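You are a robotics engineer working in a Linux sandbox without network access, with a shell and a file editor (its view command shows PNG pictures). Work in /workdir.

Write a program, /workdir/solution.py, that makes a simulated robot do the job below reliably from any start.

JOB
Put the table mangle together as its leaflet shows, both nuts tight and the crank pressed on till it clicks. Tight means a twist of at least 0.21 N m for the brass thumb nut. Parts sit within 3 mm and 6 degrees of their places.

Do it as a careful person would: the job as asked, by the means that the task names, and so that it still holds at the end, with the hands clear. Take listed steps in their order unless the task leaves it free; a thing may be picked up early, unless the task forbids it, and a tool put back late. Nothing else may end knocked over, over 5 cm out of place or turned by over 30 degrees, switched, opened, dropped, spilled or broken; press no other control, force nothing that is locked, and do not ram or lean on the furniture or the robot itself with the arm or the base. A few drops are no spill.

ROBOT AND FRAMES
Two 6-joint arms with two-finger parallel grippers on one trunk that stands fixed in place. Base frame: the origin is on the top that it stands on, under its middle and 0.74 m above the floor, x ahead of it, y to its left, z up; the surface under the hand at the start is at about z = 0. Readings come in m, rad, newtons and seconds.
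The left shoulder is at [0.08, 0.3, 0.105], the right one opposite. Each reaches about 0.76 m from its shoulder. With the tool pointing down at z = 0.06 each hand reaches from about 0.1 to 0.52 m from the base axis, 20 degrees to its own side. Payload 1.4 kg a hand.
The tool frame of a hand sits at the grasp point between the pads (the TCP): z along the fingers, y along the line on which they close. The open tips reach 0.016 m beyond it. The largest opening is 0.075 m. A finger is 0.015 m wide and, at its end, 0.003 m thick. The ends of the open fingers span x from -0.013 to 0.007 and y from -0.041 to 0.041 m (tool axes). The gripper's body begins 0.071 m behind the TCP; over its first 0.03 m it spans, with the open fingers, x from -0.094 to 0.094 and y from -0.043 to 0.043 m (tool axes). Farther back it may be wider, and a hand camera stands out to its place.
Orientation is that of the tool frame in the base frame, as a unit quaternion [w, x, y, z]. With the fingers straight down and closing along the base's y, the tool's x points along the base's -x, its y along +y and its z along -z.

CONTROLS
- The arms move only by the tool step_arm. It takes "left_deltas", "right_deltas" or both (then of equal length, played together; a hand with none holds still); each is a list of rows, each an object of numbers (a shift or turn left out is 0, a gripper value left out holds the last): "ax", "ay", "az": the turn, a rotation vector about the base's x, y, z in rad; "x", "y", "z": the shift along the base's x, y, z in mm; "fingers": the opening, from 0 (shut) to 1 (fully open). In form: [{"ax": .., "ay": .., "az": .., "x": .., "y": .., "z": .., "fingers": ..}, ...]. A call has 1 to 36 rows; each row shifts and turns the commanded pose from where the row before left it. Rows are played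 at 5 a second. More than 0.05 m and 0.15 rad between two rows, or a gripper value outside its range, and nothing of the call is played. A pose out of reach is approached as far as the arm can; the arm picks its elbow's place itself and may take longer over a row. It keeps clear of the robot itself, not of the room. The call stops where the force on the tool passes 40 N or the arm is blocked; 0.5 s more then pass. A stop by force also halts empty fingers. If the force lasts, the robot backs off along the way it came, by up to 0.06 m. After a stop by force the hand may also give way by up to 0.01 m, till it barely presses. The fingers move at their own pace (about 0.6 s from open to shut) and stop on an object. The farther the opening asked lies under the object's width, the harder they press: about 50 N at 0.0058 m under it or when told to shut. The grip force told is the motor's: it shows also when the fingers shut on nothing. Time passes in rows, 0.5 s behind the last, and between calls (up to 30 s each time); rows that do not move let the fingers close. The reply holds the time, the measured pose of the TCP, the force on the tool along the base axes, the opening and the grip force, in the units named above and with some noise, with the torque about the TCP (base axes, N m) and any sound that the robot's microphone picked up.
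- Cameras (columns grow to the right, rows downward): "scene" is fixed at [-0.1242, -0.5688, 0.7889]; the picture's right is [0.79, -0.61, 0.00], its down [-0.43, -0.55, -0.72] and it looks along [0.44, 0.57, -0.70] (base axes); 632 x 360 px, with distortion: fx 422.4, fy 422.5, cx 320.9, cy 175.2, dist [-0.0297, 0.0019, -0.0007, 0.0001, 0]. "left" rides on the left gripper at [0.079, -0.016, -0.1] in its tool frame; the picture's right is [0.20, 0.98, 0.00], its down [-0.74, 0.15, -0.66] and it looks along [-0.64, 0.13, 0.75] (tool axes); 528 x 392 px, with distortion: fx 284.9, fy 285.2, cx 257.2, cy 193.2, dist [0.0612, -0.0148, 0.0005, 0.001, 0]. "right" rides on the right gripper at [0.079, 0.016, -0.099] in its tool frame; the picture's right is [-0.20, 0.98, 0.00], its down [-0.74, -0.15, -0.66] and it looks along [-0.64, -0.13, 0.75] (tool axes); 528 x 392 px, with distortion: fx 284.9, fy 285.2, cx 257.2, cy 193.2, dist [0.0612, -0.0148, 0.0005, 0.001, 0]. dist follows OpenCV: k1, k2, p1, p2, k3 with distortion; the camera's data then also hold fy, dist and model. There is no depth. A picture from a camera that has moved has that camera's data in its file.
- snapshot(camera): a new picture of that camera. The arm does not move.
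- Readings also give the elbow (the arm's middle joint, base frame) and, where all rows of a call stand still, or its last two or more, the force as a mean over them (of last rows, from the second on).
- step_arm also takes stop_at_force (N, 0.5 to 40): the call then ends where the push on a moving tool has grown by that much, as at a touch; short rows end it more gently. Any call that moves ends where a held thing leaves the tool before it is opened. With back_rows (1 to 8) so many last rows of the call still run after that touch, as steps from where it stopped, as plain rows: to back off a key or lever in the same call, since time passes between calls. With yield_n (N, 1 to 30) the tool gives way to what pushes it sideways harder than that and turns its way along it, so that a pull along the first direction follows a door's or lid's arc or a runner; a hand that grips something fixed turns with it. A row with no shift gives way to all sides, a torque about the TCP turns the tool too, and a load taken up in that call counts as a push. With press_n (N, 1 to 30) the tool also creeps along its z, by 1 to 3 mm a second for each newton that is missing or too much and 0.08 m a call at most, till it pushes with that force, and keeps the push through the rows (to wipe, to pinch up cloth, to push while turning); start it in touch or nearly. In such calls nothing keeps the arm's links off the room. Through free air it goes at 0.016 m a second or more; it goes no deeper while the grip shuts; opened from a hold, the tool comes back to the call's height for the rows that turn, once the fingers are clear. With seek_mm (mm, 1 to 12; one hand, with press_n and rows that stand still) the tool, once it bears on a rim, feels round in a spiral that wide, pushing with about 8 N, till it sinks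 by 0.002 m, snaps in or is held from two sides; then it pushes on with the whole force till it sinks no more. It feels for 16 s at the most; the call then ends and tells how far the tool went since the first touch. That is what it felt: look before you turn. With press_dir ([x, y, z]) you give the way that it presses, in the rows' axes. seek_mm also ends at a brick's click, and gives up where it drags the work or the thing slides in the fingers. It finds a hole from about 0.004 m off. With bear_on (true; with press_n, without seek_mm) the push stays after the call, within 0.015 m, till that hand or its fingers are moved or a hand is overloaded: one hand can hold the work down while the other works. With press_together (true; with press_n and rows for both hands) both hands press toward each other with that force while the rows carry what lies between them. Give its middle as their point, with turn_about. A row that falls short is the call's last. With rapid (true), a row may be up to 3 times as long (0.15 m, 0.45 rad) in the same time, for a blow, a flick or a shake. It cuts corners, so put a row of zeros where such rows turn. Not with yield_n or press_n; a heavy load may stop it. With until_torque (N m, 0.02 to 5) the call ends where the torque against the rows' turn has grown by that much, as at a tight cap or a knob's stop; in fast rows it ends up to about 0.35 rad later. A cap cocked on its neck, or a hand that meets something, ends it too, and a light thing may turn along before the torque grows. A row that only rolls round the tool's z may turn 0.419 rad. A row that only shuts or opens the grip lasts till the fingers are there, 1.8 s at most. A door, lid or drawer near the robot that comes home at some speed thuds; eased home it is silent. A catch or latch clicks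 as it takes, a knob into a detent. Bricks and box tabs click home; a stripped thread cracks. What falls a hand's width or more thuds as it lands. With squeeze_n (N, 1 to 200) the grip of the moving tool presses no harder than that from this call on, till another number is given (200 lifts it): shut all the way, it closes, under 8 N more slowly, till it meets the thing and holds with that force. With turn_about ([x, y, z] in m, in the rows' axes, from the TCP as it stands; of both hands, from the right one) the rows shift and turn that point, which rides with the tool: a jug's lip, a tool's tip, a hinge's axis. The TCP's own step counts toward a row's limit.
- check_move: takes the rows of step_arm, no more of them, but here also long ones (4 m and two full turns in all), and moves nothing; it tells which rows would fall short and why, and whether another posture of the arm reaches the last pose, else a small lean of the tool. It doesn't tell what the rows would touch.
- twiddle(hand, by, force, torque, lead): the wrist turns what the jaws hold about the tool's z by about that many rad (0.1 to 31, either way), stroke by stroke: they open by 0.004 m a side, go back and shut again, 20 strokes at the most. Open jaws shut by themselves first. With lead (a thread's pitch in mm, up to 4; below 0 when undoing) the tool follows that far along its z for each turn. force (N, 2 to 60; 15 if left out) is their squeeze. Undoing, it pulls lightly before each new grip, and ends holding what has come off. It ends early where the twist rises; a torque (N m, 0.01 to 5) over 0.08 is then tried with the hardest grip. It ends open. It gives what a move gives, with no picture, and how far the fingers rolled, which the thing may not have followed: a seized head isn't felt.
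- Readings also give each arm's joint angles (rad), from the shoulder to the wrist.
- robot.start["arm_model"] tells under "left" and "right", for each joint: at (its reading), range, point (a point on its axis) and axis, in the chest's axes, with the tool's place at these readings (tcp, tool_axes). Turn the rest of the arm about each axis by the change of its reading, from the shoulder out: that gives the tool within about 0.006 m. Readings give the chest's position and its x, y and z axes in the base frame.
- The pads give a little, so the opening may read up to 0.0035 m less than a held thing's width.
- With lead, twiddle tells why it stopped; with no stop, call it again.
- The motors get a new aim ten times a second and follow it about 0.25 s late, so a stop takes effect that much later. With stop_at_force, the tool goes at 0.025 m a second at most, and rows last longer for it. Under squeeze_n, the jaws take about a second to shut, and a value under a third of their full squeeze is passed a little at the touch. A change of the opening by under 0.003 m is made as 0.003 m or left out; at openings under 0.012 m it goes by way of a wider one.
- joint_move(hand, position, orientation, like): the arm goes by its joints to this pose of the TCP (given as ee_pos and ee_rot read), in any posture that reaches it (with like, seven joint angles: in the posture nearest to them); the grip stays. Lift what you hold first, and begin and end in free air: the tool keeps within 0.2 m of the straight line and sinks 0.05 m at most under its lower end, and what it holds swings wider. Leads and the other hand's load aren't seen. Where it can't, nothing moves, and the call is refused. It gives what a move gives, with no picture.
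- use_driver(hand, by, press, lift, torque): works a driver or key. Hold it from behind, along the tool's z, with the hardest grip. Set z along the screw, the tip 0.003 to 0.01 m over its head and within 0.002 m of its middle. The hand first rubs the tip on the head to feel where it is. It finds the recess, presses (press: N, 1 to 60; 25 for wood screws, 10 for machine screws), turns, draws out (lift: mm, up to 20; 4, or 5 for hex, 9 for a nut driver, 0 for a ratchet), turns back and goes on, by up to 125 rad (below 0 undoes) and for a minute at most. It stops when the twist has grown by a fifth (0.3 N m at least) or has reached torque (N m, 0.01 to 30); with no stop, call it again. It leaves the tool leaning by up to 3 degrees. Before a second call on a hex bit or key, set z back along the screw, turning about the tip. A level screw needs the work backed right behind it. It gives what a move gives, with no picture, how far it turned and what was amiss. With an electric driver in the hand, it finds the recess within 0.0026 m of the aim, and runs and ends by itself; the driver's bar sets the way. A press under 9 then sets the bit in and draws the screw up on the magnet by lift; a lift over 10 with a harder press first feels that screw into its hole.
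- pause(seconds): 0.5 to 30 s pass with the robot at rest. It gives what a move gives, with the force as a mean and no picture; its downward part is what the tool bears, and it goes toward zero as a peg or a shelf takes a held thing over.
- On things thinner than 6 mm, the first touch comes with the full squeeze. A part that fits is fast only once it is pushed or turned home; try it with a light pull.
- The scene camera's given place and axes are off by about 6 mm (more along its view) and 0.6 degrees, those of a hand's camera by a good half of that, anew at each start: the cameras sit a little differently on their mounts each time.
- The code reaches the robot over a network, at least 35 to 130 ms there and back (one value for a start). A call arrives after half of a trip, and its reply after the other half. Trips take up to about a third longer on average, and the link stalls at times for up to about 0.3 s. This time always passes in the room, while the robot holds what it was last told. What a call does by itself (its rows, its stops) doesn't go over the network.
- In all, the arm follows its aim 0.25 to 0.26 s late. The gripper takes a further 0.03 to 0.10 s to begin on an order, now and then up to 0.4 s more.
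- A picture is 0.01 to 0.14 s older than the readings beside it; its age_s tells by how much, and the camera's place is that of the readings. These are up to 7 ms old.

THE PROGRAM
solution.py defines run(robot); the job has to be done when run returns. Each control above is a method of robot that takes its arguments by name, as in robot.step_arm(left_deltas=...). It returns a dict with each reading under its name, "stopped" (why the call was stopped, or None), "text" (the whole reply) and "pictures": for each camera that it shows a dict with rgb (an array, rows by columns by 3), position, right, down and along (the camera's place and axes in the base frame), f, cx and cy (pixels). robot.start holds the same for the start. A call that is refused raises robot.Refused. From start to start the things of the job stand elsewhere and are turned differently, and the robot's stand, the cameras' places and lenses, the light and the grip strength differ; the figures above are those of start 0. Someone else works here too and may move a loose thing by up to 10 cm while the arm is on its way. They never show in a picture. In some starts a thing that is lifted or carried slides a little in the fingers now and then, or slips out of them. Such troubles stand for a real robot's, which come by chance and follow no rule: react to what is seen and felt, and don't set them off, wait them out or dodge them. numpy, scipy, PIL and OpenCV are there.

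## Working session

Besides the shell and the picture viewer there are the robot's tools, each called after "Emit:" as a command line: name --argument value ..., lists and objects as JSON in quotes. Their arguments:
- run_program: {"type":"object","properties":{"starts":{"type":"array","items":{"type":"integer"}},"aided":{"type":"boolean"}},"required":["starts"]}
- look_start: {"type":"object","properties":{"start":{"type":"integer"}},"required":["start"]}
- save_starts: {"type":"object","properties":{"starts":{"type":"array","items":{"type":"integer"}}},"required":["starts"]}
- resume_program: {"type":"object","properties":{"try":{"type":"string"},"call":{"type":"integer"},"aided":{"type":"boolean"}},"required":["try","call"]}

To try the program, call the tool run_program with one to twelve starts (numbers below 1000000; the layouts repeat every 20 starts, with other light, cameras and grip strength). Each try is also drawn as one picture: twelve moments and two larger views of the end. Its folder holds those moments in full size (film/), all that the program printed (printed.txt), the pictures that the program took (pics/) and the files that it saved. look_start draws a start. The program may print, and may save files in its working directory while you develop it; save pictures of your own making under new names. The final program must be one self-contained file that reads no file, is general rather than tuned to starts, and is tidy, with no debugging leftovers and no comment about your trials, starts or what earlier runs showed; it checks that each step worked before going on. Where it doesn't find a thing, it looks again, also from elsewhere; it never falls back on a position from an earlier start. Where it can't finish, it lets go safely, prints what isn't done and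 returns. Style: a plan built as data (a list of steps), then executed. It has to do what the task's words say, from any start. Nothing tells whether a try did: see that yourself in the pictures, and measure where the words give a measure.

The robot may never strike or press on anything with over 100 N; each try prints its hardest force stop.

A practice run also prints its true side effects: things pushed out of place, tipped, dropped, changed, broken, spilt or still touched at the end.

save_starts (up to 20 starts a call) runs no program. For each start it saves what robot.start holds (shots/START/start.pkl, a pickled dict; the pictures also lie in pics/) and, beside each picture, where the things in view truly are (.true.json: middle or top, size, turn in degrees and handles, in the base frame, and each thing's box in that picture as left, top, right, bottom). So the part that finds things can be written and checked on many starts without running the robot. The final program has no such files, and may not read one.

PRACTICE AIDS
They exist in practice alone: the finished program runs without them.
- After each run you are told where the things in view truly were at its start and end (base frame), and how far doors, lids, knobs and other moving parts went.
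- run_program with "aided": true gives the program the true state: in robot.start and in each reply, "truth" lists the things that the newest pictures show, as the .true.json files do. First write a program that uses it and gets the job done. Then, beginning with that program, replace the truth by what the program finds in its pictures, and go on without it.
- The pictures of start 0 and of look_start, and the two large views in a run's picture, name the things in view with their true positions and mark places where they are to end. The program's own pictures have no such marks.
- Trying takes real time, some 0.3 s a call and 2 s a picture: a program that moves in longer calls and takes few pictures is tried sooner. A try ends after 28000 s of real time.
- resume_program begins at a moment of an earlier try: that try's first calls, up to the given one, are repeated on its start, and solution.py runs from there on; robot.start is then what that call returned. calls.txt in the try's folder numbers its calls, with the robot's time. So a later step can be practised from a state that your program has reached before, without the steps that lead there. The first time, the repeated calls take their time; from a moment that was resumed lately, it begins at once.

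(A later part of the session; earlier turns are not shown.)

Emit:
run_program --starts '[832,833,834,835,836,837,838,839,840,841]' --aided false

```text
start 832: the program ran to its end; ended at 2253 s after 1325 calls; force stops 0; side effects: none; picture: runs/052_start832/film.png
truly, at the start (base frame, m): mangle frame middle [0.45, 0.03, 0.091], turned -91.0 degrees; bronze bearing middle [0.262, -0.356, 0.016], turned -136.0 degrees; pressure block middle [0.317, -0.284, 0.023], turned -88.0 degrees; coil spring middle [0.371, -0.282, 0.017], turned -88.0 degrees; bronze bearing middle [0.119, -0.427, 0.012], turned -4.0 degrees; pressure block middle [0.32, -0.356, 0.023], turned -88.0 degrees; coil spring middle [0.374, -0.354, 0.017], turned -88.0 degrees; wooden roller middle [0.228, 0.005, 0.032], turned 3.0 degrees; rubber roller middle [0.304, -0.002, 0.032], turned 3.0 degrees; feed board middle [0.316, 0.325, 0.015], turned -2.0 degrees; feed board middle [0.313, 0.245, 0.015], turned -2.0 degrees; top beam middle [0.32, 0.417, 0.02], turned -2.0 degrees; brass thumb nut middle [0.423, -0.28, 0.012], turned -88.0 degrees; brass thumb nut middle [0.426, -0.352, 0.012], turned -88.0 degrees; mangle crank middle [0.493, -0.313, 0.015], turned 1.0 degrees; small parts tray middle [0.383, -0.318, 0.006], turned -88.0 degrees
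truly, at the end (base frame, m): mangle frame middle [0.45, 0.03, 0.091], turned -91.0 degrees; pressure block middle [0.449, -0.094, 0.121], turned -91.0 degrees; bronze bearing middle [0.452, 0.154, 0.046], turned -91.0 degrees; pressure block middle [0.451, 0.154, 0.121], turned 89.0 degrees; coil spring middle [0.449, 0.154, 0.14], turned 16.0 degrees; wooden roller middle [0.45, 0.032, 0.058], turned -1.0 degrees; rubber roller middle [0.451, 0.021, 0.102], turned -1.0 degrees; feed board middle [0.502, 0.03, 0.077], turned 89.0 degrees; feed board middle [0.398, 0.03, 0.077], turned -91.0 degrees; top beam middle [0.45, 0.03, 0.171], turned -91.0 degrees; brass thumb nut middle [0.472, -0.094, 0.173], turned -92.0 degrees; brass thumb nut middle [0.429, 0.154, 0.173], turned -22.0 degrees; mangle crank middle [0.451, -0.152, 0.071], turned 0.0 degrees
fit the right bearing: the bearing is not where it was
A nut is down and has stood a twist of 0.52 N m.
A nut is down and has stood a twist of 0.25 N m.
The mangle is put together.

start 833: the program ran to its end; ended at 1828 s after 1090 calls; force stops 0; side effects: none; picture: runs/052_start833/film.png
truly, at the start (base frame, m): mangle frame middle [0.45, -0.048, 0.091], turned -97.0 degrees; bronze bearing middle [0.235, -0.357, 0.016], turned 83.0 degrees; pressure block middle [0.285, -0.336, 0.023], turned -90.0 degrees; coil spring middle [0.339, -0.336, 0.017], turned -90.0 degrees; bronze bearing middle [0.12, -0.473, 0.012], turned -102.0 degrees; pressure block middle [0.285, -0.408, 0.023], turned -90.0 degrees; coil spring middle [0.339, -0.408, 0.017], turned -90.0 degrees; wooden roller middle [0.219, -0.086, 0.032], turned 5.0 degrees; rubber roller middle [0.296, -0.09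, 0.032], turned 5.0 degrees; feed board middle [0.327, 0.297, 0.015], turned -6.0 degrees; feed board middle [0.319, 0.218, 0.015], turned -6.0 degrees; top beam middle [0.336, 0.389, 0.02], turned -6.0 degrees; brass thumb nut middle [0.391, -0.336, 0.012], turned -90.0 degrees; brass thumb nut middle [0.391, -0.408, 0.012], turned -90.0 degrees; mangle crank middle [0.459, -0.372, 0.015], turned -1.0 degrees; long parts tray middle [0.328, 0.307, 0.006], turned -96.0 degrees
truly, at the end (base frame, m): mangle frame middle [0.45, -0.048, 0.091], turned -97.0 degrees; pressure block middle [0.437, -0.171, 0.121], turned -97.0 degrees; coil spring middle [0.437, -0.171, 0.141], turned -97.0 degrees; bronze bearing middle [0.464, 0.075, 0.046], turned 83.0 degrees; pressure block middle [0.465, 0.076, 0.121], turned 84.0 degrees; coil spring middle [0.464, 0.076, 0.141], turned 45.0 degrees; wooden roller middle [0.45, -0.046, 0.058], turned -6.0 degrees; rubber roller middle [0.45, -0.057, 0.102], turned -7.0 degrees; feed board middle [0.502, -0.054, 0.077], turned 83.0 degrees; feed board middle [0.399, -0.042, 0.077], turned -97.0 degrees; top beam middle [0.45, -0.048, 0.171], turned -97.0 degrees; brass thumb nut middle [0.459, -0.174, 0.173], turned -83.0 degrees; brass thumb nut middle [0.442, 0.078, 0.173], turned -39.0 degrees; mangle crank middle [0.432, -0.229, 0.071], turned -6.0 degrees
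A nut is down and has stood a twist of 0.25 N m.
A nut is down and has stood a twist of 0.30 N m.
The mangle is put together.

start 834: the program ran to its end; ended at 2420 s after 1464 calls; force stops 0; side effects: none; picture: runs/052_start834/film.png
truly, at the start (base frame, m): mangle frame middle [0.433, 0.121, 0.091], turned -89.0 degrees; bronze bearing middle [0.154, -0.305, 0.012], turned 151.0 degrees; pressure block middle [0.318, -0.187, 0.023], turned -91.0 degrees; coil spring middle [0.372, -0.188, 0.017], turned -91.0 degrees; bronze bearing middle [0.258, -0.258, 0.016], turned -91.0 degrees; pressure block middle [0.316, -0.259, 0.023], turned -91.0 degrees; coil spring middle [0.37, -0.26, 0.017], turned -91.0 degrees; wooden roller middle [0.224, 0.07, 0.032], turned 0.0 degrees; rubber roller middle [0.3, 0.058, 0.032], turned 0.0 degrees; feed board middle [0.333, 0.447, 0.015], turned 3.0 degrees; feed board middle [0.337, 0.367, 0.015], turned 3.0 degrees; top beam middle [0.329, 0.539, 0.02], turned 3.0 degrees; brass thumb nut middle [0.423, -0.19, 0.012], turned -91.0 degrees; brass thumb nut middle [0.422, -0.262, 0.012], turned -91.0 degrees; mangle crank middle [0.491, -0.227, 0.015], turned -2.0 degrees; small parts tray middle [0.381, -0.225, 0.006], turned -91.0 degrees
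truly, at the end (base frame, m): mangle frame middle [0.433, 0.121, 0.091], turned -89.0 degrees; bronze bearing middle [0.432, 0.245, 0.046], turned -89.0 degrees; pressure block middle [0.434, -0.002, 0.121], turned -89.0 degrees; pressure block middle [0.431, 0.246, 0.121], turned 91.0 degrees; coil spring middle [0.43, 0.246, 0.14], turned -36.0 degrees; wooden roller middle [0.432, 0.122, 0.058], turned 1.0 degrees; rubber roller middle [0.434, 0.112, 0.102], turned 1.0 degrees; feed board middle [0.485, 0.121, 0.077], turned 91.0 degrees; feed board middle [0.382, 0.12, 0.077], turned -89.0 degrees; top beam middle [0.433, 0.122, 0.171], turned -90.0 degrees; brass thumb nut middle [0.457, -0.003, 0.173], turned -86.0 degrees; brass thumb nut middle [0.41, 0.245, 0.173], turned -27.0 degrees; mangle crank middle [0.437, -0.061, 0.071], turned 1.0 degrees
fit the right spring: the spring does not go in
fit the right spring: the spring does not go in
A nut is down and has stood a twist of 0.26 N m.
A nut is down and has stood a twist of 0.36 N m.
The mangle is put together.

start 835: the program ran to its end; ended at 1911 s after 1143 calls; force stops 0; side effects: none; picture: runs/052_start835/film.png
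truly, at the start (base frame, m): mangle frame middle [0.45, 0.12, 0.091], turned -97.0 degrees; bronze bearing middle [0.148, -0.294, 0.012], turned -33.0 degrees; pressure block middle [0.331, -0.193, 0.023], turned -78.0 degrees; coil spring middle [0.384, -0.182, 0.017], turned -78.0 degrees; bronze bearing middle [0.207, -0.362, 0.012], turned -97.0 degrees; pressure block middle [0.347, -0.264, 0.023], turned -78.0 degrees; coil spring middle [0.399, -0.252, 0.017], turned -78.0 degrees; wooden roller middle [0.211, 0.09, 0.032], turned -3.0 degrees; rubber roller middle [0.286, 0.074, 0.032], turned -3.0 degrees; feed board middle [0.352, 0.428, 0.015], turned -1.0 degrees; feed board middle [0.35, 0.348, 0.015], turned -1.0 degrees; top beam middle [0.353, 0.52, 0.02], turned -1.0 degrees; brass thumb nut middle [0.435, -0.171, 0.012], turned -78.0 degrees; brass thumb nut middle [0.45, -0.241, 0.012], turned -78.0 degrees; mangle crank middle [0.509, -0.191, 0.015], turned 11.0 degrees; small parts tray middle [0.402, -0.215, 0.006], turned -78.0 degrees
truly, at the end (base frame, m): mangle frame middle [0.45, 0.12, 0.091], turned -97.0 degrees; bronze bearing middle [0.464, 0.243, 0.046], turned 83.0 degrees; pressure block middle [0.464, 0.243, 0.121], turned 83.0 degrees; coil spring middle [0.464, 0.243, 0.141], turned 30.0 degrees; wooden roller middle [0.449, 0.122, 0.058], turned -7.0 degrees; rubber roller middle [0.449, 0.111, 0.102], turned -7.0 degrees; feed board middle [0.501, 0.114, 0.077], turned 84.0 degrees; feed board middle [0.398, 0.126, 0.077], turned -97.0 degrees; top beam middle [0.449, 0.12, 0.171], turned 84.0 degrees; brass thumb nut middle [0.458, -0.006, 0.173], turned -69.0 degrees; brass thumb nut middle [0.441, 0.245, 0.173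], turned 16.0 degrees
A nut is down and has stood a twist of 0.34 N m.
A nut is down and has stood a twist of 0.37 N m.
The mangle is put together.

start 836: the program ran to its end; ended at 2113 s after 1276 calls; force stops 0; side effects: none; picture: runs/052_start836/film.png
truly, at the start (base frame, m): mangle frame middle [0.453, 0.054, 0.091], turned -82.0 degrees; bronze bearing middle [0.254, -0.359, 0.016], turned -172.0 degrees; pressure block middle [0.295, -0.248, 0.023], turned -82.0 degrees; coil spring middle [0.349, -0.241, 0.017], turned -82.0 degrees; bronze bearing middle [0.235, -0.294, 0.016], turned 108.0 degrees; pressure block middle [0.305, -0.32, 0.023], turned -82.0 degrees; coil spring middle [0.358, -0.312, 0.017], turned -82.0 degrees; wooden roller middle [0.23, 0.05, 0.032], turned 0.0 degrees; rubber roller middle [0.306, 0.038, 0.032], turned 0.0 degrees; feed board middle [0.343, 0.388, 0.015], turned 7.0 degrees; feed board middle [0.353, 0.309, 0.015], turned 7.0 degrees; top beam middle [0.331, 0.479, 0.02], turned 7.0 degrees; brass thumb nut middle [0.4, -0.234, 0.012], turned -82.0 degrees; brass thumb nut middle [0.41, -0.305, 0.012], turned -82.0 degrees; mangle crank middle [0.473, -0.26, 0.015], turned 7.0 degrees; small parts tray middle [0.364, -0.276, 0.006], turned -82.0 degrees
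truly, at the end (base frame, m): mangle frame middle [0.453, 0.054, 0.091], turned -82.0 degrees; bronze bearing middle [0.436, 0.178, 0.046], turned 98.0 degrees; pressure block middle [0.437, 0.178, 0.121], turned 98.0 degrees; coil spring middle [0.438, 0.178, 0.141], turned 26.0 degrees; wooden roller middle [0.452, 0.056, 0.058], turned 8.0 degrees; rubber roller middle [0.455, 0.045, 0.102], turned 8.0 degrees; feed board middle [0.505, 0.061, 0.077], turned 98.0 degrees; feed board middle [0.401, 0.047, 0.077], turned -82.0 degrees; top beam middle [0.452, 0.055, 0.171], turned -82.0 degrees
fit the left bearing: the bearing does not go in
A nut is down and has stood a twist of 0.34 N m.
A nut is down and has stood a twist of 0.44 N m.
The mangle is put together.

start 837: the program ran to its end; ended at 2035 s after 1234 calls; force stops 0; side effects: none; picture: runs/052_start837/film.png
truly, at the start (base frame, m): mangle frame middle [0.453, -0.023, 0.091], turned -95.0 degrees; pressure block middle [0.308, -0.285, 0.023], turned -97.0 degrees; coil spring middle [0.361, -0.291, 0.017], turned -97.0 degrees; bronze bearing middle [0.26, -0.297, 0.016], turned -173.0 degrees; pressure block middle [0.299, -0.356, 0.023], turned -97.0 degrees; coil spring middle [0.353, -0.363, 0.017], turned -97.0 degrees; wooden roller middle [0.215, 0.019, 0.032], turned -1.0 degrees; rubber roller middle [0.291, 0.006, 0.032], turned -1.0 degrees; feed board middle [0.364, 0.329, 0.015], turned -1.0 degrees; feed board middle [0.363, 0.249, 0.015], turned -1.0 degrees; top beam middle [0.366, 0.421, 0.02], turned -1.0 degrees; brass thumb nut middle [0.413, -0.297, 0.012], turned -97.0 degrees; brass thumb nut middle [0.405, -0.369, 0.012], turned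 -97.0 degrees; mangle crank middle [0.477, -0.341, 0.015], turned -8.0 degrees; small parts tray middle [0.367, -0.328, 0.006], turned -97.0 degrees; long parts tray middle [0.365, 0.339, 0.006], turned -91.0 degrees
truly, at the end (base frame, m): mangle frame middle [0.453, -0.023, 0.091], turned -95.0 degrees; bronze bearing middle [0.465, 0.101, 0.046], turned -95.0 degrees; pressure block middle [0.441, -0.146, 0.121], turned -95.0 degrees; coil spring middle [0.444, -0.146, 0.14], turned -101.0 degrees; pressure block middle [0.465, 0.101, 0.121], turned -95.0 degrees; coil spring middle [0.467, 0.101, 0.14], turned -21.0 degrees; wooden roller middle [0.453, -0.021, 0.058], turned -5.0 degrees; rubber roller middle [0.451, -0.032, 0.102], turned -5.0 degrees; feed board middle [0.504, -0.027, 0.077], turned 84.0 degrees; feed board middle [0.401, -0.018, 0.077], turned -95.0 degrees; top beam middle [0.452, -0.022, 0.171], turned -95.0 degrees; brass thumb nut middle [0.463, -0.148, 0.173], turned -96.0 degrees; brass thumb nut middle [0.442, 0.103, 0.173], turned -58.0 degrees; mangle crank middle [0.437, -0.204, 0.071], turned -5.0 degrees
A nut is down and has stood a twist of 0.39 N m.
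A nut is down and has stood a twist of 0.30 N m.
fit the crank: there is something under the crank
The mangle is put together.

start 838: the program ran to its end; ended at 1860 s after 1073 calls; force stops 0; side effects: none; picture: runs/052_start838/film.png
truly, at the start (base frame, m): mangle frame middle [0.392, -0.015, 0.091], turned -87.0 degrees; bronze bearing middle [0.204, -0.362, 0.016], turned -90.0 degrees; pressure block middle [0.262, -0.362, 0.023], turned -90.0 degrees; coil spring middle [0.316, -0.362, 0.017], turned -90.0 degrees; bronze bearing middle [0.102, -0.426, 0.012], turned -4.0 degrees; pressure block middle [0.262, -0.434, 0.023], turned -90.0 degrees; coil spring middle [0.316, -0.434, 0.017], turned -90.0 degrees; wooden roller middle [0.166, -0.025, 0.032], turned -2.0 degrees; rubber roller middle [0.241, -0.039, 0.032], turned -2.0 degrees; feed board middle [0.276, 0.314, 0.015], turned -4.0 degrees; feed board middle [0.294, 0.233, 0.015], turned 0.0 degrees; top beam middle [0.295, 0.405, 0.02], turned 0.0 degrees; brass thumb nut middle [0.368, -0.362, 0.012], turned -90.0 degrees; brass thumb nut middle [0.368, -0.434, 0.012], turned -90.0 degrees; mangle crank middle [0.436, -0.397, 0.015], turned -1.0 degrees; long parts tray middle [0.295, 0.323, 0.006], turned -90.0 degrees
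truly, at the end (base frame, m): mangle frame middle [0.392, -0.015, 0.091], turned -87.0 degrees; bronze bearing middle [0.384, 0.109, 0.046], turned -87.0 degrees; pressure block middle [0.384, 0.109, 0.121], turned -87.0 degrees; coil spring middle [0.381, 0.109, 0.14], turned -60.0 degrees; wooden roller middle [0.391, -0.015, 0.058], turned 3.0 degrees; rubber roller middle [0.393, -0.024, 0.102], turned 3.0 degrees; feed board middle [0.443, -0.012, 0.077], turned 93.0 degrees; feed board middle [0.339, -0.018, 0.077], turned -87.0 degrees; top beam middle [0.392, -0.014, 0.171], turned -86.0 degrees; brass thumb nut middle [0.422, -0.138, 0.173], turned -70.0 degrees; brass thumb nut middle [0.362, 0.107, 0.173], turned -34.0 degrees
A nut is down and has stood a twist of 0.36 N m.
A nut is down and has stood a twist of 0.41 N m.
The mangle is put together.

start 839: the program ran to its end; ended at 1985 s after 1156 calls; force stops 0; side effects: none; picture: runs/052_start839/film.png
truly, at the start (base frame, m): mangle frame middle [0.452, 0.024, 0.091], turned -96.0 degrees; bronze bearing middle [0.154, -0.452, 0.012], turned -11.0 degrees; pressure block middle [0.303, -0.279, 0.023], turned -97.0 degrees; coil spring middle [0.356, -0.286, 0.017], turned -97.0 degrees; pressure block middle [0.294, -0.351, 0.023], turned -97.0 degrees; coil spring middle [0.347, -0.358, 0.017], turned -97.0 degrees; wooden roller middle [0.227, 0.01, 0.032], turned 2.0 degrees; rubber roller middle [0.304, 0.001, 0.032], turned 2.0 degrees; feed board middle [0.359, 0.335, 0.015], turned 4.0 degrees; feed board middle [0.331, 0.264, 0.015], turned 7.0 degrees; top beam middle [0.352, 0.426, 0.02], turned 4.0 degrees; brass thumb nut middle [0.408, -0.293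, 0.012], turned -97.0 degrees; brass thumb nut middle [0.399, -0.364, 0.012], turned -97.0 degrees; mangle crank middle [0.471, -0.337, 0.015], turned -8.0 degrees; long parts tray middle [0.359, 0.345, 0.006], turned -86.0 degrees; small parts tray middle [0.362, -0.323, 0.006], turned -97.0 degrees
truly, at the end (base frame, m): mangle frame middle [0.452, 0.024, 0.091], turned -96.0 degrees; bronze bearing middle [0.466, 0.148, 0.046], turned -96.0 degrees; pressure block middle [0.466, 0.148, 0.121], turned 84.0 degrees; coil spring middle [0.464, 0.148, 0.14], turned -6.0 degrees; wooden roller middle [0.452, 0.025, 0.058], turned -6.0 degrees; rubber roller middle [0.452, 0.015, 0.102], turned -6.0 degrees; feed board middle [0.504, 0.018, 0.077], turned 84.0 degrees; feed board middle [0.401, 0.03, 0.077], turned -96.0 degrees; top beam middle [0.452, 0.025, 0.171], turned -96.0 degrees; brass thumb nut middle [0.461, -0.102, 0.173], turned -88.0 degrees; brass thumb nut middle [0.444, 0.15, 0.173], turned -17.0 degrees; mangle crank middle [0.435, -0.157, 0.071], turned -6.0 degrees
A nut is down and has stood a twist of 0.41 N m.
A nut is down and has stood a twist of 0.31 N m.
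The mangle is put together.

start 840: the program ran to its end; ended at 2104 s after 1233 calls; force stops 0; side effects: none; picture: runs/052_start840/film.png
truly, at the start (base frame, m): mangle frame middle [0.441, 0.012, 0.091], turned -87.0 degrees; bronze bearing middle [0.236, -0.321, 0.016], turned -101.0 degrees; pressure block middle [0.295, -0.297, 0.023], turned -82.0 degrees; coil spring middle [0.349, -0.29, 0.017], turned -82.0 degrees; bronze bearing middle [0.223, -0.271, 0.016], turned 109.0 degrees; pressure block middle [0.305, -0.368, 0.023], turned -82.0 degrees; coil spring middle [0.358, -0.361, 0.017], turned -82.0 degrees; wooden roller middle [0.212, -0.027, 0.032], turned 7.0 degrees; rubber roller middle [0.289, -0.029, 0.032], turned 7.0 degrees; feed board middle [0.326, 0.315, 0.015], turned -2.0 degrees; feed board middle [0.323, 0.235, 0.015], turned -2.0 degrees; top beam middle [0.33, 0.407, 0.02], turned -2.0 degrees; brass thumb nut middle [0.4, -0.283, 0.012], turned -82.0 degrees; brass thumb nut middle [0.41, -0.354, 0.012], turned -82.0 degrees; mangle crank middle [0.473, -0.309, 0.015], turned 7.0 degrees; small parts tray middle [0.364, -0.324, 0.006], turned -82.0 degrees
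truly, at the end (base frame, m): mangle frame middle [0.441, 0.012, 0.091], turned -87.0 degrees; bronze bearing middle [0.433, 0.136, 0.046], turned 93.0 degrees; pressure block middle [0.449, -0.111, 0.121], turned -87.0 degrees; pressure block middle [0.434, 0.136, 0.121], turned 93.0 degrees; coil spring middle [0.436, 0.136, 0.14], turned -9.0 degrees; wooden roller middle [0.441, 0.014, 0.058], turned 3.0 degrees; rubber roller middle [0.441, 0.003, 0.102], turned 3.0 degrees; feed board middle [0.492, 0.015, 0.077], turned 93.0 degrees; feed board middle [0.388, 0.009, 0.077], turned -86.0 degrees; top beam middle [0.44, 0.013, 0.171], turned -86.0 degrees; brass thumb nut middle [0.471, -0.111, 0.173], turned -76.0 degrees; brass thumb nut middle [0.411, 0.134, 0.173], turned -42.0 degrees; mangle crank middle [0.453, -0.17, 0.071], turned 4.0 degrees
A nut is down and has stood a twist of 0.26 N m.
A nut is down and has stood a twist of 0.26 N m.
fit the rear feed board: stopped in row 9 (left hand): the held thing left the tool; the commanded pose is now the measured one
fit the crank: the fingers did not close on the crank as they should
The mangle is put together.

start 841: the program ran to its end; ended at 1993 s after 1190 calls; force stops 0; side effects: none; picture: runs/052_start841/film.png
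truly, at the start (base frame, m): mangle frame middle [0.453, -0.021, 0.091], turned -90.0 degrees; bronze bearing middle [0.248, -0.354, 0.016], turned -90.0 degrees; pressure block middle [0.306, -0.354, 0.023], turned -90.0 degrees; coil spring middle [0.36, -0.354, 0.017], turned -90.0 degrees; bronze bearing middle [0.223, -0.489, 0.012], turned -123.0 degrees; pressure block middle [0.306, -0.426, 0.023], turned -90.0 degrees; coil spring middle [0.36, -0.426, 0.017], turned -90.0 degrees; wooden roller middle [0.219, -0.065, 0.032], turned 14.0 degrees; rubber roller middle [0.295, -0.057, 0.032], turned 14.0 degrees; feed board middle [0.362, 0.282, 0.015], turned -3.0 degrees; feed board middle [0.357, 0.202, 0.015], turned -3.0 degrees; top beam middle [0.367, 0.373, 0.02], turned -3.0 degrees; brass thumb nut middle [0.412, -0.354, 0.012], turned -90.0 degrees; brass thumb nut middle [0.412, -0.426, 0.012], turned -90.0 degrees; mangle crank middle [0.48, -0.39, 0.015], turned -1.0 degrees; long parts tray middle [0.362, 0.292, 0.006], turned -93.0 degrees
truly, at the end (base frame, m): mangle frame middle [0.453, -0.021, 0.091], turned -90.0 degrees; pressure block middle [0.453, -0.144, 0.12], turned -90.0 degrees; coil spring middle [0.452, -0.144, 0.14], turned -64.0 degrees; bronze bearing middle [0.454, 0.104, 0.046], turned 90.0 degrees; pressure block middle [0.453, 0.104, 0.121], turned 90.0 degrees; coil spring middle [0.451, 0.103, 0.14], turned 19.0 degrees; wooden roller middle [0.452, -0.02, 0.058], turned 0.0 degrees; rubber roller middle [0.454, -0.03, 0.102], turned 0.0 degrees; feed board middle [0.505, -0.022, 0.077], turned 89.0 degrees; feed board middle [0.401, -0.02, 0.077], turned -90.0 degrees; top beam middle [0.454, -0.022, 0.171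], turned -90.0 degrees; brass thumb nut middle [0.431, 0.103, 0.173], turned -35.0 degrees; brass thumb nut middle [0.475, -0.145, 0.173], turned -72.0 degrees; mangle crank middle [0.455, -0.203, 0.071], turned 0.0 degrees
fit the right bearing: there is something under the bearing
fit the right nut: stopped in row 9 (right hand): the held thing left the tool; the commanded pose is now the measured one
A nut is down and has stood a twist of 0.36 N m.
A nut is down and has stood a twist of 0.32 N m.
The mangle is put together.
```

```bash
cd /workdir && cat > /tmp/end052.txt <<'E'
832: mangle frame middle [0.45, 0.03, 0.091], turned -91.0 degrees; pressure block middle [0.449, -0.094, 0.121], turned -91.0 degrees; bronze bearing middle [0.452, 0.154, 0.046], turned -91.0 degrees; pressure block middle [0.451, 0.154, 0.121], turned 89.0 degrees; coil spring middle [0.449, 0.154, 0.14], turned 16.0 degrees; wooden roller middle [0.45, 0.032, 0.058], turned -1.0 degrees; rubber roller middle [0.451, 0.021, 0.102], turned -1.0 degrees; feed board middle [0.502, 0.03, 0.077], turned 89.0 degrees; feed board middle [0.398, 0.03, 0.077], turned -91.0 degrees; top beam middle [0.45, 0.03, 0.171], turned -91.0 degrees; brass thumb nut middle [0.472, -0.094, 0.173], turned -92.0 degrees; brass thumb nut middle [0.429, 0.154, 0.173], turned -22.0 degrees; mangle crank middle [0.451, -0.152, 0.071], turned 0.0 degrees
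833: mangle frame middle [0.45, -0.048, 0.091], turned -97.0 degrees; pressure block middle [0.437, -0.171, 0.121], turned -97.0 degrees; coil spring middle [0.437, -0.171, 0.141], turned -97.0 degrees; bronze bearing middle [0.464, 0.075, 0.046], turned 83.0 degrees; pressure block middle [0.465, 0.076, 0.121], turned 84.0 degrees; coil spring middle [0.464, 0.076, 0.141], turned 45.0 degrees; wooden roller middle [0.45, -0.046, 0.058], turned -6.0 degrees; rubber roller middle [0.45, -0.057, 0.102], turned -7.0 degrees; feed board middle [0.502, -0.054, 0.077], turned 83.0 degrees; feed board middle [0.399, -0.042, 0.077], turned -97.0 degrees; top beam middle [0.45, -0.048, 0.171], turned -97.0 degrees; brass thumb nut middle [0.459, -0.174, 0.173], turned -83.0 degrees; brass thumb nut middle [0.442, 0.078, 0.173], turned -39.0 degrees; mangle crank middle [0.432, -0.229, 0.071], turned -6.0 degrees
834: mangle frame middle [0.433, 0.121, 0.091], turned -89.0 degrees; bronze bearing middle [0.432, 0.245, 0.046], turned -89.0 degrees; pressure block middle [0.434, -0.002, 0.121], turned -89.0 degrees; pressure block middle [0.431, 0.246, 0.121], turned 91.0 degrees; coil spring middle [0.43, 0.246, 0.14], turned -36.0 degrees; wooden roller middle [0.432, 0.122, 0.058], turned 1.0 degrees; rubber roller middle [0.434, 0.112, 0.102], turned 1.0 degrees; feed board middle [0.485, 0.121, 0.077], turned 91.0 degrees; feed board middle [0.382, 0.12, 0.077], turned -89.0 degrees; top beam middle [0.433, 0.122, 0.171], turned -90.0 degrees; brass thumb nut middle [0.457, -0.003, 0.173], turned -86.0 degrees; brass thumb nut middle [0.41, 0.245, 0.173], turned -27.0 degrees; mangle crank middle [0.437, -0.061, 0.071], turned 1.0 degrees
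835: mangle frame middle [0.45, 0.12, 0.091], turned -97.0 degrees; bronze bearing middle [0.464, 0.243, 0.046], turned 83.0 degrees; pressure block middle [0.464, 0.243, 0.121], turned 83.0 degrees; coil spring middle [0.464, 0.243, 0.141], turned 30.0 degrees; wooden roller middle [0.449, 0.122, 0.058], turned -7.0 degrees; rubber roller middle [0.449, 0.111, 0.102], turned -7.0 degrees; feed board middle [0.501, 0.114, 0.077], turned 84.0 degrees; feed board middle [0.398, 0.126, 0.077], turned -97.0 degrees; top beam middle [0.449, 0.12, 0.171], turned 84.0 degrees; brass thumb nut middle [0.458, -0.006, 0.173], turned -69.0 degrees; brass thumb nut middle [0.441, 0.245, 0.173], turned 16.0 degrees
836: mangle frame middle [0.453, 0.054, 0.091], turned -82.0 degrees; bronze bearing middle [0.436, 0.178, 0.046], turned 98.0 degrees; pressure block middle [0.437, 0.178, 0.121], turned 98.0 degrees; coil spring middle [0.438, 0.178, 0.141], turned 26.0 degrees; wooden roller middle [0.452, 0.056, 0.058], turned 8.0 degrees; rubber roller middle [0.455, 0.045, 0.102], turned 8.0 degrees; feed board middle [0.505, 0.061, 0.077], turned 98.0 degrees; feed board middle [0.401, 0.047, 0.077], turned -82.0 degrees; top beam middle [0.452, 0.055, 0.171], turned -82.0 degrees
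837: mangle frame middle [0.453, -0.023, 0.091], turned -95.0 degrees; bronze bearing middle [0.465, 0.101, 0.046], turned -95.0 degrees; pressure block middle [0.441, -0.146, 0.121], turned -95.0 degrees; coil spring middle [0.444, -0.146, 0.14], turned -101.0 degrees; pressure block middle [0.465, 0.101, 0.121], turned -95.0 degrees; coil spring middle [0.467, 0.101, 0.14], turned -21.0 degrees; wooden roller middle [0.453, -0.021, 0.058], turned -5.0 degrees; rubber roller middle [0.451, -0.032, 0.102], turned -5.0 degrees; feed board middle [0.504, -0.027, 0.077], turned 84.0 degrees; feed board middle [0.401, -0.018, 0.077], turned -95.0 degrees; top beam middle [0.452, -0.022, 0.171], turned -95.0 degrees; brass thumb nut middle [0.463, -0.148, 0.173], turned -96.0 degrees; brass thumb nut middle [0.442, 0.103, 0.173], turned -58.0 degrees; mangle crank middle [0.437, -0.204, 0.071], turned -5.0 degrees
838: mangle frame middle [0.392, -0.015, 0.091], turned -87.0 degrees; bronze bearing middle [0.384, 0.109, 0.046], turned -87.0 degrees; pressure block middle [0.384, 0.109, 0.121], turned -87.0 degrees; coil spring middle [0.381, 0.109, 0.14], turned -60.0 degrees; wooden roller middle [0.391, -0.015, 0.058], turned 3.0 degrees; rubber roller middle [0.393, -0.024, 0.102], turned 3.0 degrees; feed board middle [0.443, -0.012, 0.077], turned 93.0 degrees; feed board middle [0.339, -0.018, 0.077], turned -87.0 degrees; top beam middle [0.392, -0.014, 0.171], turned -86.0 degrees; brass thumb nut middle [0.422, -0.138, 0.173], turned -70.0 degrees; brass thumb nut middle [0.362, 0.107, 0.173], turned -34.0 degrees
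839: mangle frame middle [0.452, 0.024, 0.091], turned -96.0 degrees; bronze bearing middle [0.466, 0.148, 0.046], turned -96.0 degrees; pressure block middle [0.466, 0.148, 0.121], turned 84.0 degrees; coil spring middle [0.464, 0.148, 0.14], turned -6.0 degrees; wooden roller middle [0.452, 0.025, 0.058], turned -6.0 degrees; rubber roller middle [0.452, 0.015, 0.102], turned -6.0 degrees; feed board middle [0.504, 0.018, 0.077], turned 84.0 degrees; feed board middle [0.401, 0.03, 0.077], turned -96.0 degrees; top beam middle [0.452, 0.025, 0.171], turned -96.0 degrees; brass thumb nut middle [0.461, -0.102, 0.173], turned -88.0 degrees; brass thumb nut middle [0.444, 0.15, 0.173], turned -17.0 degrees; mangle crank middle [0.435, -0.157, 0.071], turned -6.0 degrees
840: mangle frame middle [0.441, 0.012, 0.091], turned -87.0 degrees; bronze bearing middle [0.433, 0.136, 0.046], turned 93.0 degrees; pressure block middle [0.449, -0.111, 0.121], turned -87.0 degrees; pressure block middle [0.434, 0.136, 0.121], turned 93.0 degrees; coil spring middle [0.436, 0.136, 0.14], turned -9.0 degrees; wooden roller middle [0.441, 0.014, 0.058], turned 3.0 degrees; rubber roller middle [0.441, 0.003, 0.102], turned 3.0 degrees; feed board middle [0.492, 0.015, 0.077], turned 93.0 degrees; feed board middle [0.388, 0.009, 0.077], turned -86.0 degrees; top beam middle [0.44, 0.013, 0.171], turned -86.0 degrees; brass thumb nut middle [0.471, -0.111, 0.173], turned -76.0 degrees; brass thumb nut middle [0.411, 0.134, 0.173], turned -42.0 degrees; mangle crank middle [0.453, -0.17, 0.071], turned 4.0 degrees
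841: mangle frame middle [0.453, -0.021, 0.091], turned -90.0 degrees; pressure block middle [0.453, -0.144, 0.12], turned -90.0 degrees; coil spring middle [0.452, -0.144, 0.14], turned -64.0 degrees; bronze bearing middle [0.454, 0.104, 0.046], turned 90.0 degrees; pressure block middle [0.453, 0.104, 0.121], turned 90.0 degrees; coil spring middle [0.451, 0.103, 0.14], turned 19.0 degrees; wooden roller middle [0.452, -0.02, 0.058], turned 0.0 degrees; rubber roller middle [0.454, -0.03, 0.102], turned 0.0 degrees; feed board middle [0.505, -0.022, 0.077], turned 89.0 degrees; feed board middle [0.401, -0.02, 0.077], turned -90.0 degrees; top beam middle [0.454, -0.022, 0.171], turned -90.0 degrees; brass thumb nut middle [0.431, 0.103, 0.173], turned -35.0 degrees; brass thumb nut middle [0.475, -0.145, 0.173], turned -72.0 degrees; mangle crank middle [0.455, -0.203, 0.071], turned 0.0 degrees
E
python3 - <<'E'
import re,numpy as np
for l in open('/tmp/end052.txt'):
    s,l=l.split(':',1)
    it=[(n.strip(),np.array(eval(p))*1000,float(t)) for n,p,t in re.findall(r'([a-z ]+) middle (\[.*?\]), turned (-?[\d.]+)',l)]
    _,o,t=it[0];a=np.radians(t+90);R=np.array([[np.cos(a),np.sin(a)],[-np.sin(a),np.cos(a)]])
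    print(s,' | '.join('%s %.0f,%.0f,%.0f'%(n.split()[-1] if 'roller' not in n else n[:4],*(R@(p-o)[:2]),p[2]) for n,p,_ in it[1:]))
E
for s in 832 833 834 835 836 837 838 839 840 841; do echo $s $(ls runs/052_start$s/pics | grep -c png) $(grep -ci "click" runs/052_start$s/calls.txt) $(grep -ci "thud" runs/052_start$s/calls.txt); done; tail -5 runs/052_start835/calls.txt | cut -c1-300; ls runs/052_start835/pics | tail; ls runs/052_start835/film; cat dev/mont.py
```

```text
832 block 1,-124,121 | bearing -0,124,46 | block -1,124,121 | spring -3,124,140 | wood -0,2,58 | rubb 1,-9,102 | board 52,1,77 | board -52,-1,77 | beam 0,0,171 | nut 24,-124,173 | nut -23,124,173 | crank 4,-182,71
833 block 2,-124,121 | spring 2,-124,141 | bearing -1,124,46 | block -0,125,121 | spring -1,125,141 | wood -0,2,58 | rubb 1,-9,102 | board 52,0,77 | board -51,-0,77 | beam 0,0,171 | nut 24,-124,173 | nut -23,124,173 | crank 4,-182,71
834 bearing 1,124,46 | block -1,-123,121 | block 0,125,121 | spring -1,125,140 | wood -1,1,58 | rubb 1,-9,102 | board 52,-1,77 | board -51,-0,77 | beam 0,1,171 | nut 22,-124,173 | nut -21,124,173 | crank 1,-182,71
835 bearing -1,124,46 | block -1,124,121 | spring -1,124,141 | wood -1,2,58 | rubb 0,-9,102 | board 51,0,77 | board -52,-0,77 | beam -1,-0,171 | nut 23,-124,173 | nut -24,123,173
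836 bearing 0,125,46 | block 1,125,121 | spring 2,125,141 | wood -1,2,58 | rubb 1,-9,102 | board 52,-0,77 | board -52,0,77 | beam -1,1,171
837 bearing 1,125,46 | block -1,-124,121 | spring 2,-123,140 | block 1,125,121 | spring 3,125,140 | wood -0,2,58 | rubb -1,-9,102 | board 51,0,77 | board -52,0,77 | beam -1,1,171 | nut 21,-124,173 | nut -22,125,173 | crank -0,-182,71
838 bearing -1,124,46 | block -1,124,121 | spring -4,124,140 | wood -1,0,58 | rubb 1,-9,102 | board 51,0,77 | board -53,-0,77 | beam 0,1,171 | nut 24,-124,173 | nut -24,123,173
839 bearing 1,125,46 | block 1,125,121 | spring -1,125,140 | wood -0,1,58 | rubb 1,-9,102 | board 52,-1,77 | board -51,1,77 | beam -0,1,171 | nut 22,-124,173 | nut -21,124,173 | crank 2,-182,71
840 bearing -1,124,46 | block 2,-123,121 | block -1,124,121 | spring 1,124,140 | wood 0,2,58 | rubb -0,-9,102 | board 51,0,77 | board -53,-0,77 | beam -1,1,171 | nut 24,-124,173 | nut -24,123,173 | crank 2,-182,71
841 block 0,-123,120 | spring -1,-123,140 | bearing 1,125,46 | block 0,125,121 | spring -2,124,140 | wood -1,1,58 | rubb 1,-9,102 | board 52,-1,77 | board -52,1,77 | beam 1,-1,171 | nut -22,124,173 | nut 22,-124,173 | crank 2,-182,71
832 391 0 0
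833 315 0 0
834 433 0 0
835 328 0 0
836 357 0 0
837 353 0 0
838 319 0 0
839 332 0 0
840 352 0 0
841 350 0 0
1139 1897.2 s step_arm
1140 1897.4 s snapshot
1141 1904.1 s step_arm
1142 1904.8 s step_arm
1143 1911.1 s step_arm
985_left.json
985_left.png
988_left.json
988_left.png
990_left.json
990_left.png
992_left.json
992_left.png
998_left.json
998_left.png
00_0s.png
01_55s.png
02_98s.png
03_185s.png
04_296s.png
05_455s.png
06_636s.png
07_885s.png
08_1094s.png
09_1346s.png
10_1575s.png
11_1911s.png
import pickle,numpy as np,cv2,json
ims=[]
for s in range(20):
    d=pickle.load(open(f'shots/{s}/start.pkl','rb'))
    p=d['pictures']['scene']; im=p['rgb'][:,:,::-1].copy()
    print(s,p['position'],im.shape,p['f'],d['pictures']['left']['rgb'].shape,d['pictures']['left']['f'],d['pictures']['right']['f'],d['pictures']['left']['dist'],d['left_ee_pos'],d['right_ee_pos'])
    cv2.putText(im,str(s),(5,25),0,1,(0,0,255),2)
    ims.append(cv2.resize(im,(632,360)))
for k in range(0,20,6):
    l=ims[k:k+6]
    while len(l)<6: l.append(np.zeros_like(l[0]))
    cv2.imwrite(f'v/scenes{k}.png',np.vstack([np.hstack(l[i:i+2]) for i in (0,2,4)]))
for s in range(20):
    T={}
    for c in ('scene','left','right'):
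        for t in json.load(open(f'shots/{s}/pics/000_{c}.true.json'))['things']:
            T[(t['name'],tuple(t['centre']))]=t
    print('---',s)
    print('; '.join(f"{k[0]} {k[1][0]:.3f},{k[1][1]:.3f},{k[1][2]:.3f} y{t['yaw']:.0f} t{t['tilt']}" for k,t in sorted(T.items())))
```

```bash
cd /workdir && cat src/85_fastening.py src/90_plan.py
```

```text
# ----------------------------------------------------------------------------
# Screwing nuts down and pressing the crank on
# ----------------------------------------------------------------------------

NUT_PINCH = 14.0
NUT_GAP, LIGHT_SQUEEZE, FIRM_SQUEEZE = 40.0, 12.0, 30.0
TIGHT_TWIST = 0.25
BACKING, HARDEST_PUSH = 12.0, 36.0
BEARING_STEP = 5 * DEG
Stroke = namedtuple("Stroke", "worth arm tool start sweep")


class Assembler(Fitter):
    """Also screws the nuts down and presses the crank on."""

    def best_stroke(self, nut, seat):
        """The longest clockwise sweep that a hand can make round a stud at all the nut's heights, or the next best."""
        bearings = np.arange(0, -2 * math.pi, -BEARING_STEP)
        turns = np.array([turn(Z, bearing) for bearing in bearings])
        axes = [self.frame.placed() @ seat.pose @ shift(z=height) for height in (TIGHT_Z - THREAD_Z, 5)]
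        strokes = []
        for arm in self.arms.values():
            space = self.space(arm, (nut,), parked=True)
            for tilt in np.arange(-70, 71, 10) * DEG:
                tool = shift(z=NUT_PINCH) @ turn(Y, math.pi + tilt) @ shift(z=-PAD)
                joints = np.array([arm.solve(axis @ turns @ tool) for axis in axes])
                good = (arm.room(joints).min(0) > 0.08) & (np.abs(joints[..., 4]).max(0) < 1.15)
                if good.any():
                    good[good] = space.clearance(joints[:, good].reshape(-1, 6), 40).reshape(2, -1).min(0) > 2.5
                for first in np.flatnonzero(good & ~np.roll(good, 1)):
                    sweep = (np.roll(good, -first).argmin() - 1) * BEARING_STEP
                    spare = max(0.0, sweep - 2.6) / 2
                    worth = min(sweep, 2.6) - 0.3 * abs(tilt)
                    strokes.append(Stroke(worth, arm, tool, bearings[first] - spare, sweep - 2 * spare))
        if not strokes:
            raise Trouble("the nut is out of reach")
        return best_first(strokes)[self.attempt // 2 % len(strokes)]

    def on_nut(self, nut, seat, stroke, bearing, lift=0.0):
        height = relative(self.frame, nut)[2, 3] + lift
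        return self.frame.placed() @ shift(*seat.pose[:2, 3], height) @ turn(Z, bearing) @ stroke.tool

    def twist(self, arm, nut):
        """The torque against a clockwise turn of the nut, in N m."""
        lever = (arm.placed() - nut.placed())[:3, 3] / 1000
        return arm.torque[2] + np.cross(lever, arm.force)[2]

    def sweep(self, nut, seat, stroke, start, end, lift, **options):
        tools = [self.on_nut(nut, seat, stroke, bearing, lift) for bearing in spread(start, end, 0.12)[1:]]
        if tools:
            self.play(stroke.arm, stroke.arm.solve(np.array(tools)), **options)

    def tighten(self, seat):
        """Run a nut down its stud stroke by stroke, and turn it firmly till it stands the twist."""
        nut = next(part for part in self.parts if part.seat is seat)
        stroke = self.best_stroke(nut, seat)
        arm, end = stroke.arm, stroke.start - stroke.sweep
        above = {bearing: arm.solve(self.on_nut(nut, seat, stroke, bearing, 30))
                 for bearing in np.linspace(stroke.start, end, 9)}
        way_in = max(above, key=lambda bearing: arm.room(above[bearing]))
        self.park(self.other(arm))
        self.travel(arm, above[way_in], NUT_GAP)
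        arm.escape = arm.placed()
        self.look(arm, nut)
        self.straight(arm, self.on_nut(nut, seat, stroke, way_in), 4)
        self.sweep(nut, seat, stroke, way_in, stroke.start, 0)
        free, squeeze, tight = [0.1], LIGHT_SQUEEZE, False
        for count in range(int(14 * math.pi / stroke.sweep) + 14):
            self.belief.widen(nut, nut.wobble(sigmas((0, 0, 0.4), 0)))
            self.look(arm, nut)
            self.settle(arm, self.on_nut(nut, seat, stroke, stroke.start), 0.8, 3)
            height = relative(self.frame, nut)[2, 3]
            if height < TIGHT_Z + 0.7 or count * stroke.sweep > 13 * math.pi:
                squeeze = min(max(FIRM_SQUEEZE, squeeze + 2), 45)
            self.set_fingers(arm, 0, squeeze_n=squeeze)
            if abs(arm.gap - 27.2) > 2.5:
                raise Trouble("the fingers did not close on the nut as they should")
            marks, twists = np.linspace(stroke.start, end, 3 if squeeze == LIGHT_SQUEEZE else 9), []
            for last, bearing in zip(marks, marks[1:]):
                self.sweep(nut, seat, stroke, last, bearing, -1.5, free=False)
                twists.append(self.twist(arm, nut))
                tight = squeeze > LIGHT_SQUEEZE and twists[-1] > np.median(free) + TIGHT_TWIST
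                if tight:
                    break
            self.note('k%d z %.1f sq %d twist %s' % (count, height, squeeze, np.round(twists, 2)), arm, arm.placed())
            free += twists * (squeeze == LIGHT_SQUEEZE)
            self.set_fingers(arm, NUT_GAP)
            if tight:
                break
            self.sweep(nut, seat, stroke, bearing, stroke.start, 0)
        self.look(arm, nut)
        self.straight(arm, self.on_nut(nut, seat, stroke, bearing, 10))
        self.sweep(nut, seat, stroke, bearing, way_in, 10)
        self.straight(arm, arm.escape)
        arm.escape = None
        if not tight or relative(self.frame, nut)[2, 3] > TIGHT_Z + 2.5:
            raise Trouble("the nut is not down and tight")
        print(f"A nut is down and has stood a twist of {twists[-1] - np.median(free):.2f} N m.")

    def best_poke(self, arm, point, way):
        """The tool's pose for pushing at a point along a way with the shut fingertips."""
        tools = pokes(point, way)
        joints = np.array([arm.solve(shift(*-back * way) @ tools) for back in (8, 30, -12)])
        rows = np.flatnonzero(arm.room(joints).min(0) > 0.12)
        leads = np.array([arm.lead(joints[0, row], 30 * way, FINGERTIP) for row in rows]).reshape(-1, 6)
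        costs = np.linalg.norm(leads, axis=1) + (arm.room(joints[0, rows] + leads) < 0.05)
        rows, costs = rows[np.argsort(costs)[:80]], np.sort(costs)[:80]
        clear = self.space(arm, parked=True).clearance(joints[:2, rows].reshape(-1, 6), 0).reshape(2, -1).min(0) > 2.5
        if not clear.any():
            raise Blocked("no way to push there")
        return tools[rows[clear][0]]

    def touch(self, arm, body, point, way):
        """Set the shut fingertips against a point of a body; returns the tool's pose there."""
        tool = self.best_poke(arm, apply(body.placed(), point), way)
        self.travel(arm, arm.solve(shift(*-30 * way) @ tool), 0)
        arm.escape = arm.placed()
        for back in (14, 6):
            self.look(arm, body)
            tool = shift(*apply(body.placed(), point) - apply(tool, FINGERTIP)) @ tool
            self.settle(arm, shift(*-back * way) @ tool, loose=way)
        self.straight(arm, tool, 2, free=False)
        return tool

    def push(self, arm, tool, way, start, end):
        """Change the force of fingertips that rest on something, in N."""
        joints = arm.solve(tool)
        leads = np.array([arm.lead(joints, force * way, FINGERTIP) for force in np.linspace(start, end, 5)[1:]])
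        self.play(arm, [joints] * len(leads), free=False, leads=leads)

    def press_crank(self, seat):
        """Press the crank on till it clicks, while the other hand holds the frame against the push."""
        crank, way = next(part for part in self.parts if part.seat is seat), self.frame.placed()[:3, 1]
        left, right, backing = self.arms["left"], self.arms["right"], None
        if self.clicks:
            return
        self.park(right)
        with suppress(Blocked):
            backing = self.touch(left, self.frame, (-20, 135.6, 90), -way)
        if backing is None:
            self.park(left)
        tool = aim = self.touch(right, crank, -24 * Y, way)
        if backing is not None:
            self.push(left, backing, -way, 0, BACKING)
            self.note('back', left, backing)
        for force in spread(0, HARDEST_PUSH, 4)[1:]:
            self.push(right, aim, way, force - 4, force)
            self.note('push %d' % force, right, tool)
            off = apply(right.placed() - tool, FINGERTIP)
            if self.clicks or off @ way > 14:
                break
            aim = shift(*-0.7 * (off - (off @ way) * way)) @ aim
        self.push(right, tool, way, force, 0)
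        if backing is not None:
            self.push(left, backing, -way, BACKING, 0)
        self.recover(False)
        self.belief.widen(self.frame, self.frame.straying())
        self.belief.widen(crank, crank.wobble(seated_doubt(seat)))
        self.look(right, crank)
        self.save_rel('pressed', crank)
        if not self.clicks:
            raise Trouble("the crank has not clicked")


# ----------------------------------------------------------------------------
# The plan
# ----------------------------------------------------------------------------

ATTEMPTS = 14
MISHAPS = (Trouble, ValueError, LookupError)
RIGHT, LEFT, FRONT, REAR = -1, 1, -1, 1
Step = namedtuple("Step", "title action arguments", defaults=((),))


def fitting(title, kind, seat):
    return Step("fit the " + title, Assembler.fit, (kind, seat))


def build_plan():
    """The steps in the leaflet's order."""
    nuts, crank = {"right": nut_seat(RIGHT), "left": nut_seat(LEFT)}, crank_seat()
    return [
        Step("fold the arms back", Assembler.fold_arms),
        Step("find the frame", Assembler.find_frame),
        Step("take the measure of the arms", Assembler.calibrate_arms),
        Step("find the parts", Assembler.survey),
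        fitting("right bearing", BEARINGS, bearing_seat(RIGHT)),
        fitting("left bearing", BEARINGS, bearing_seat(LEFT)),
        fitting("wooden roller", WOOD_ROLLERS, roller_seat(WOOD_Z)),
        fitting("rubber roller", RUBBER_ROLLERS, roller_seat(RUBBER_Z)),
        fitting("right pressure block", BLOCKS, block_seat(RIGHT)),
        fitting("left pressure block", BLOCKS, block_seat(LEFT)),
        fitting("right spring", SPRINGS, spring_seat(RIGHT)),
        fitting("left spring", SPRINGS, spring_seat(LEFT)),
        fitting("top beam", BEAMS, beam_seat()),
        *[fitting(side + " nut", NUTS, seat) for side, seat in nuts.items()],
        *[Step(f"tighten the {side} nut", Assembler.tighten, (seat,)) for side, seat in nuts.items()],
        fitting("front feed board", BOARDS, board_seat(FRONT)),
        fitting("rear feed board", BOARDS, board_seat(REAR)),
        fitting("crank", CRANKS, crank),
        Step("press the crank on", Assembler.press_crank, (crank,)),
    ]


def carry_out(assembler, step):
    """Try a step till it has worked; tells whether it did."""
    dropped = None
    for attempt in range(ATTEMPTS):
        assembler.attempt = attempt
        try:
            if dropped is not None:
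                assembler.recover(dropped)
            step.action(assembler, *step.arguments)
            return True
        except MISHAPS as trouble:
            print(f"{step.title}: {trouble}")
            dropped = isinstance(trouble, Dropped)
    with suppress(*MISHAPS):
        assembler.recover(dropped)
    return False


def run(robot):
    plan = build_plan()
    assembler = Assembler(robot, [step.arguments[0] for step in plan if step.action is Assembler.fit])
    while plan and carry_out(assembler, plan[0]):
        plan.pop(0)
    carry_out(assembler, Step("take the hands away", Assembler.withdraw))
    print("Not done: " + "; ".join(step.title for step in plan) if plan else "The mangle is put together.")
```

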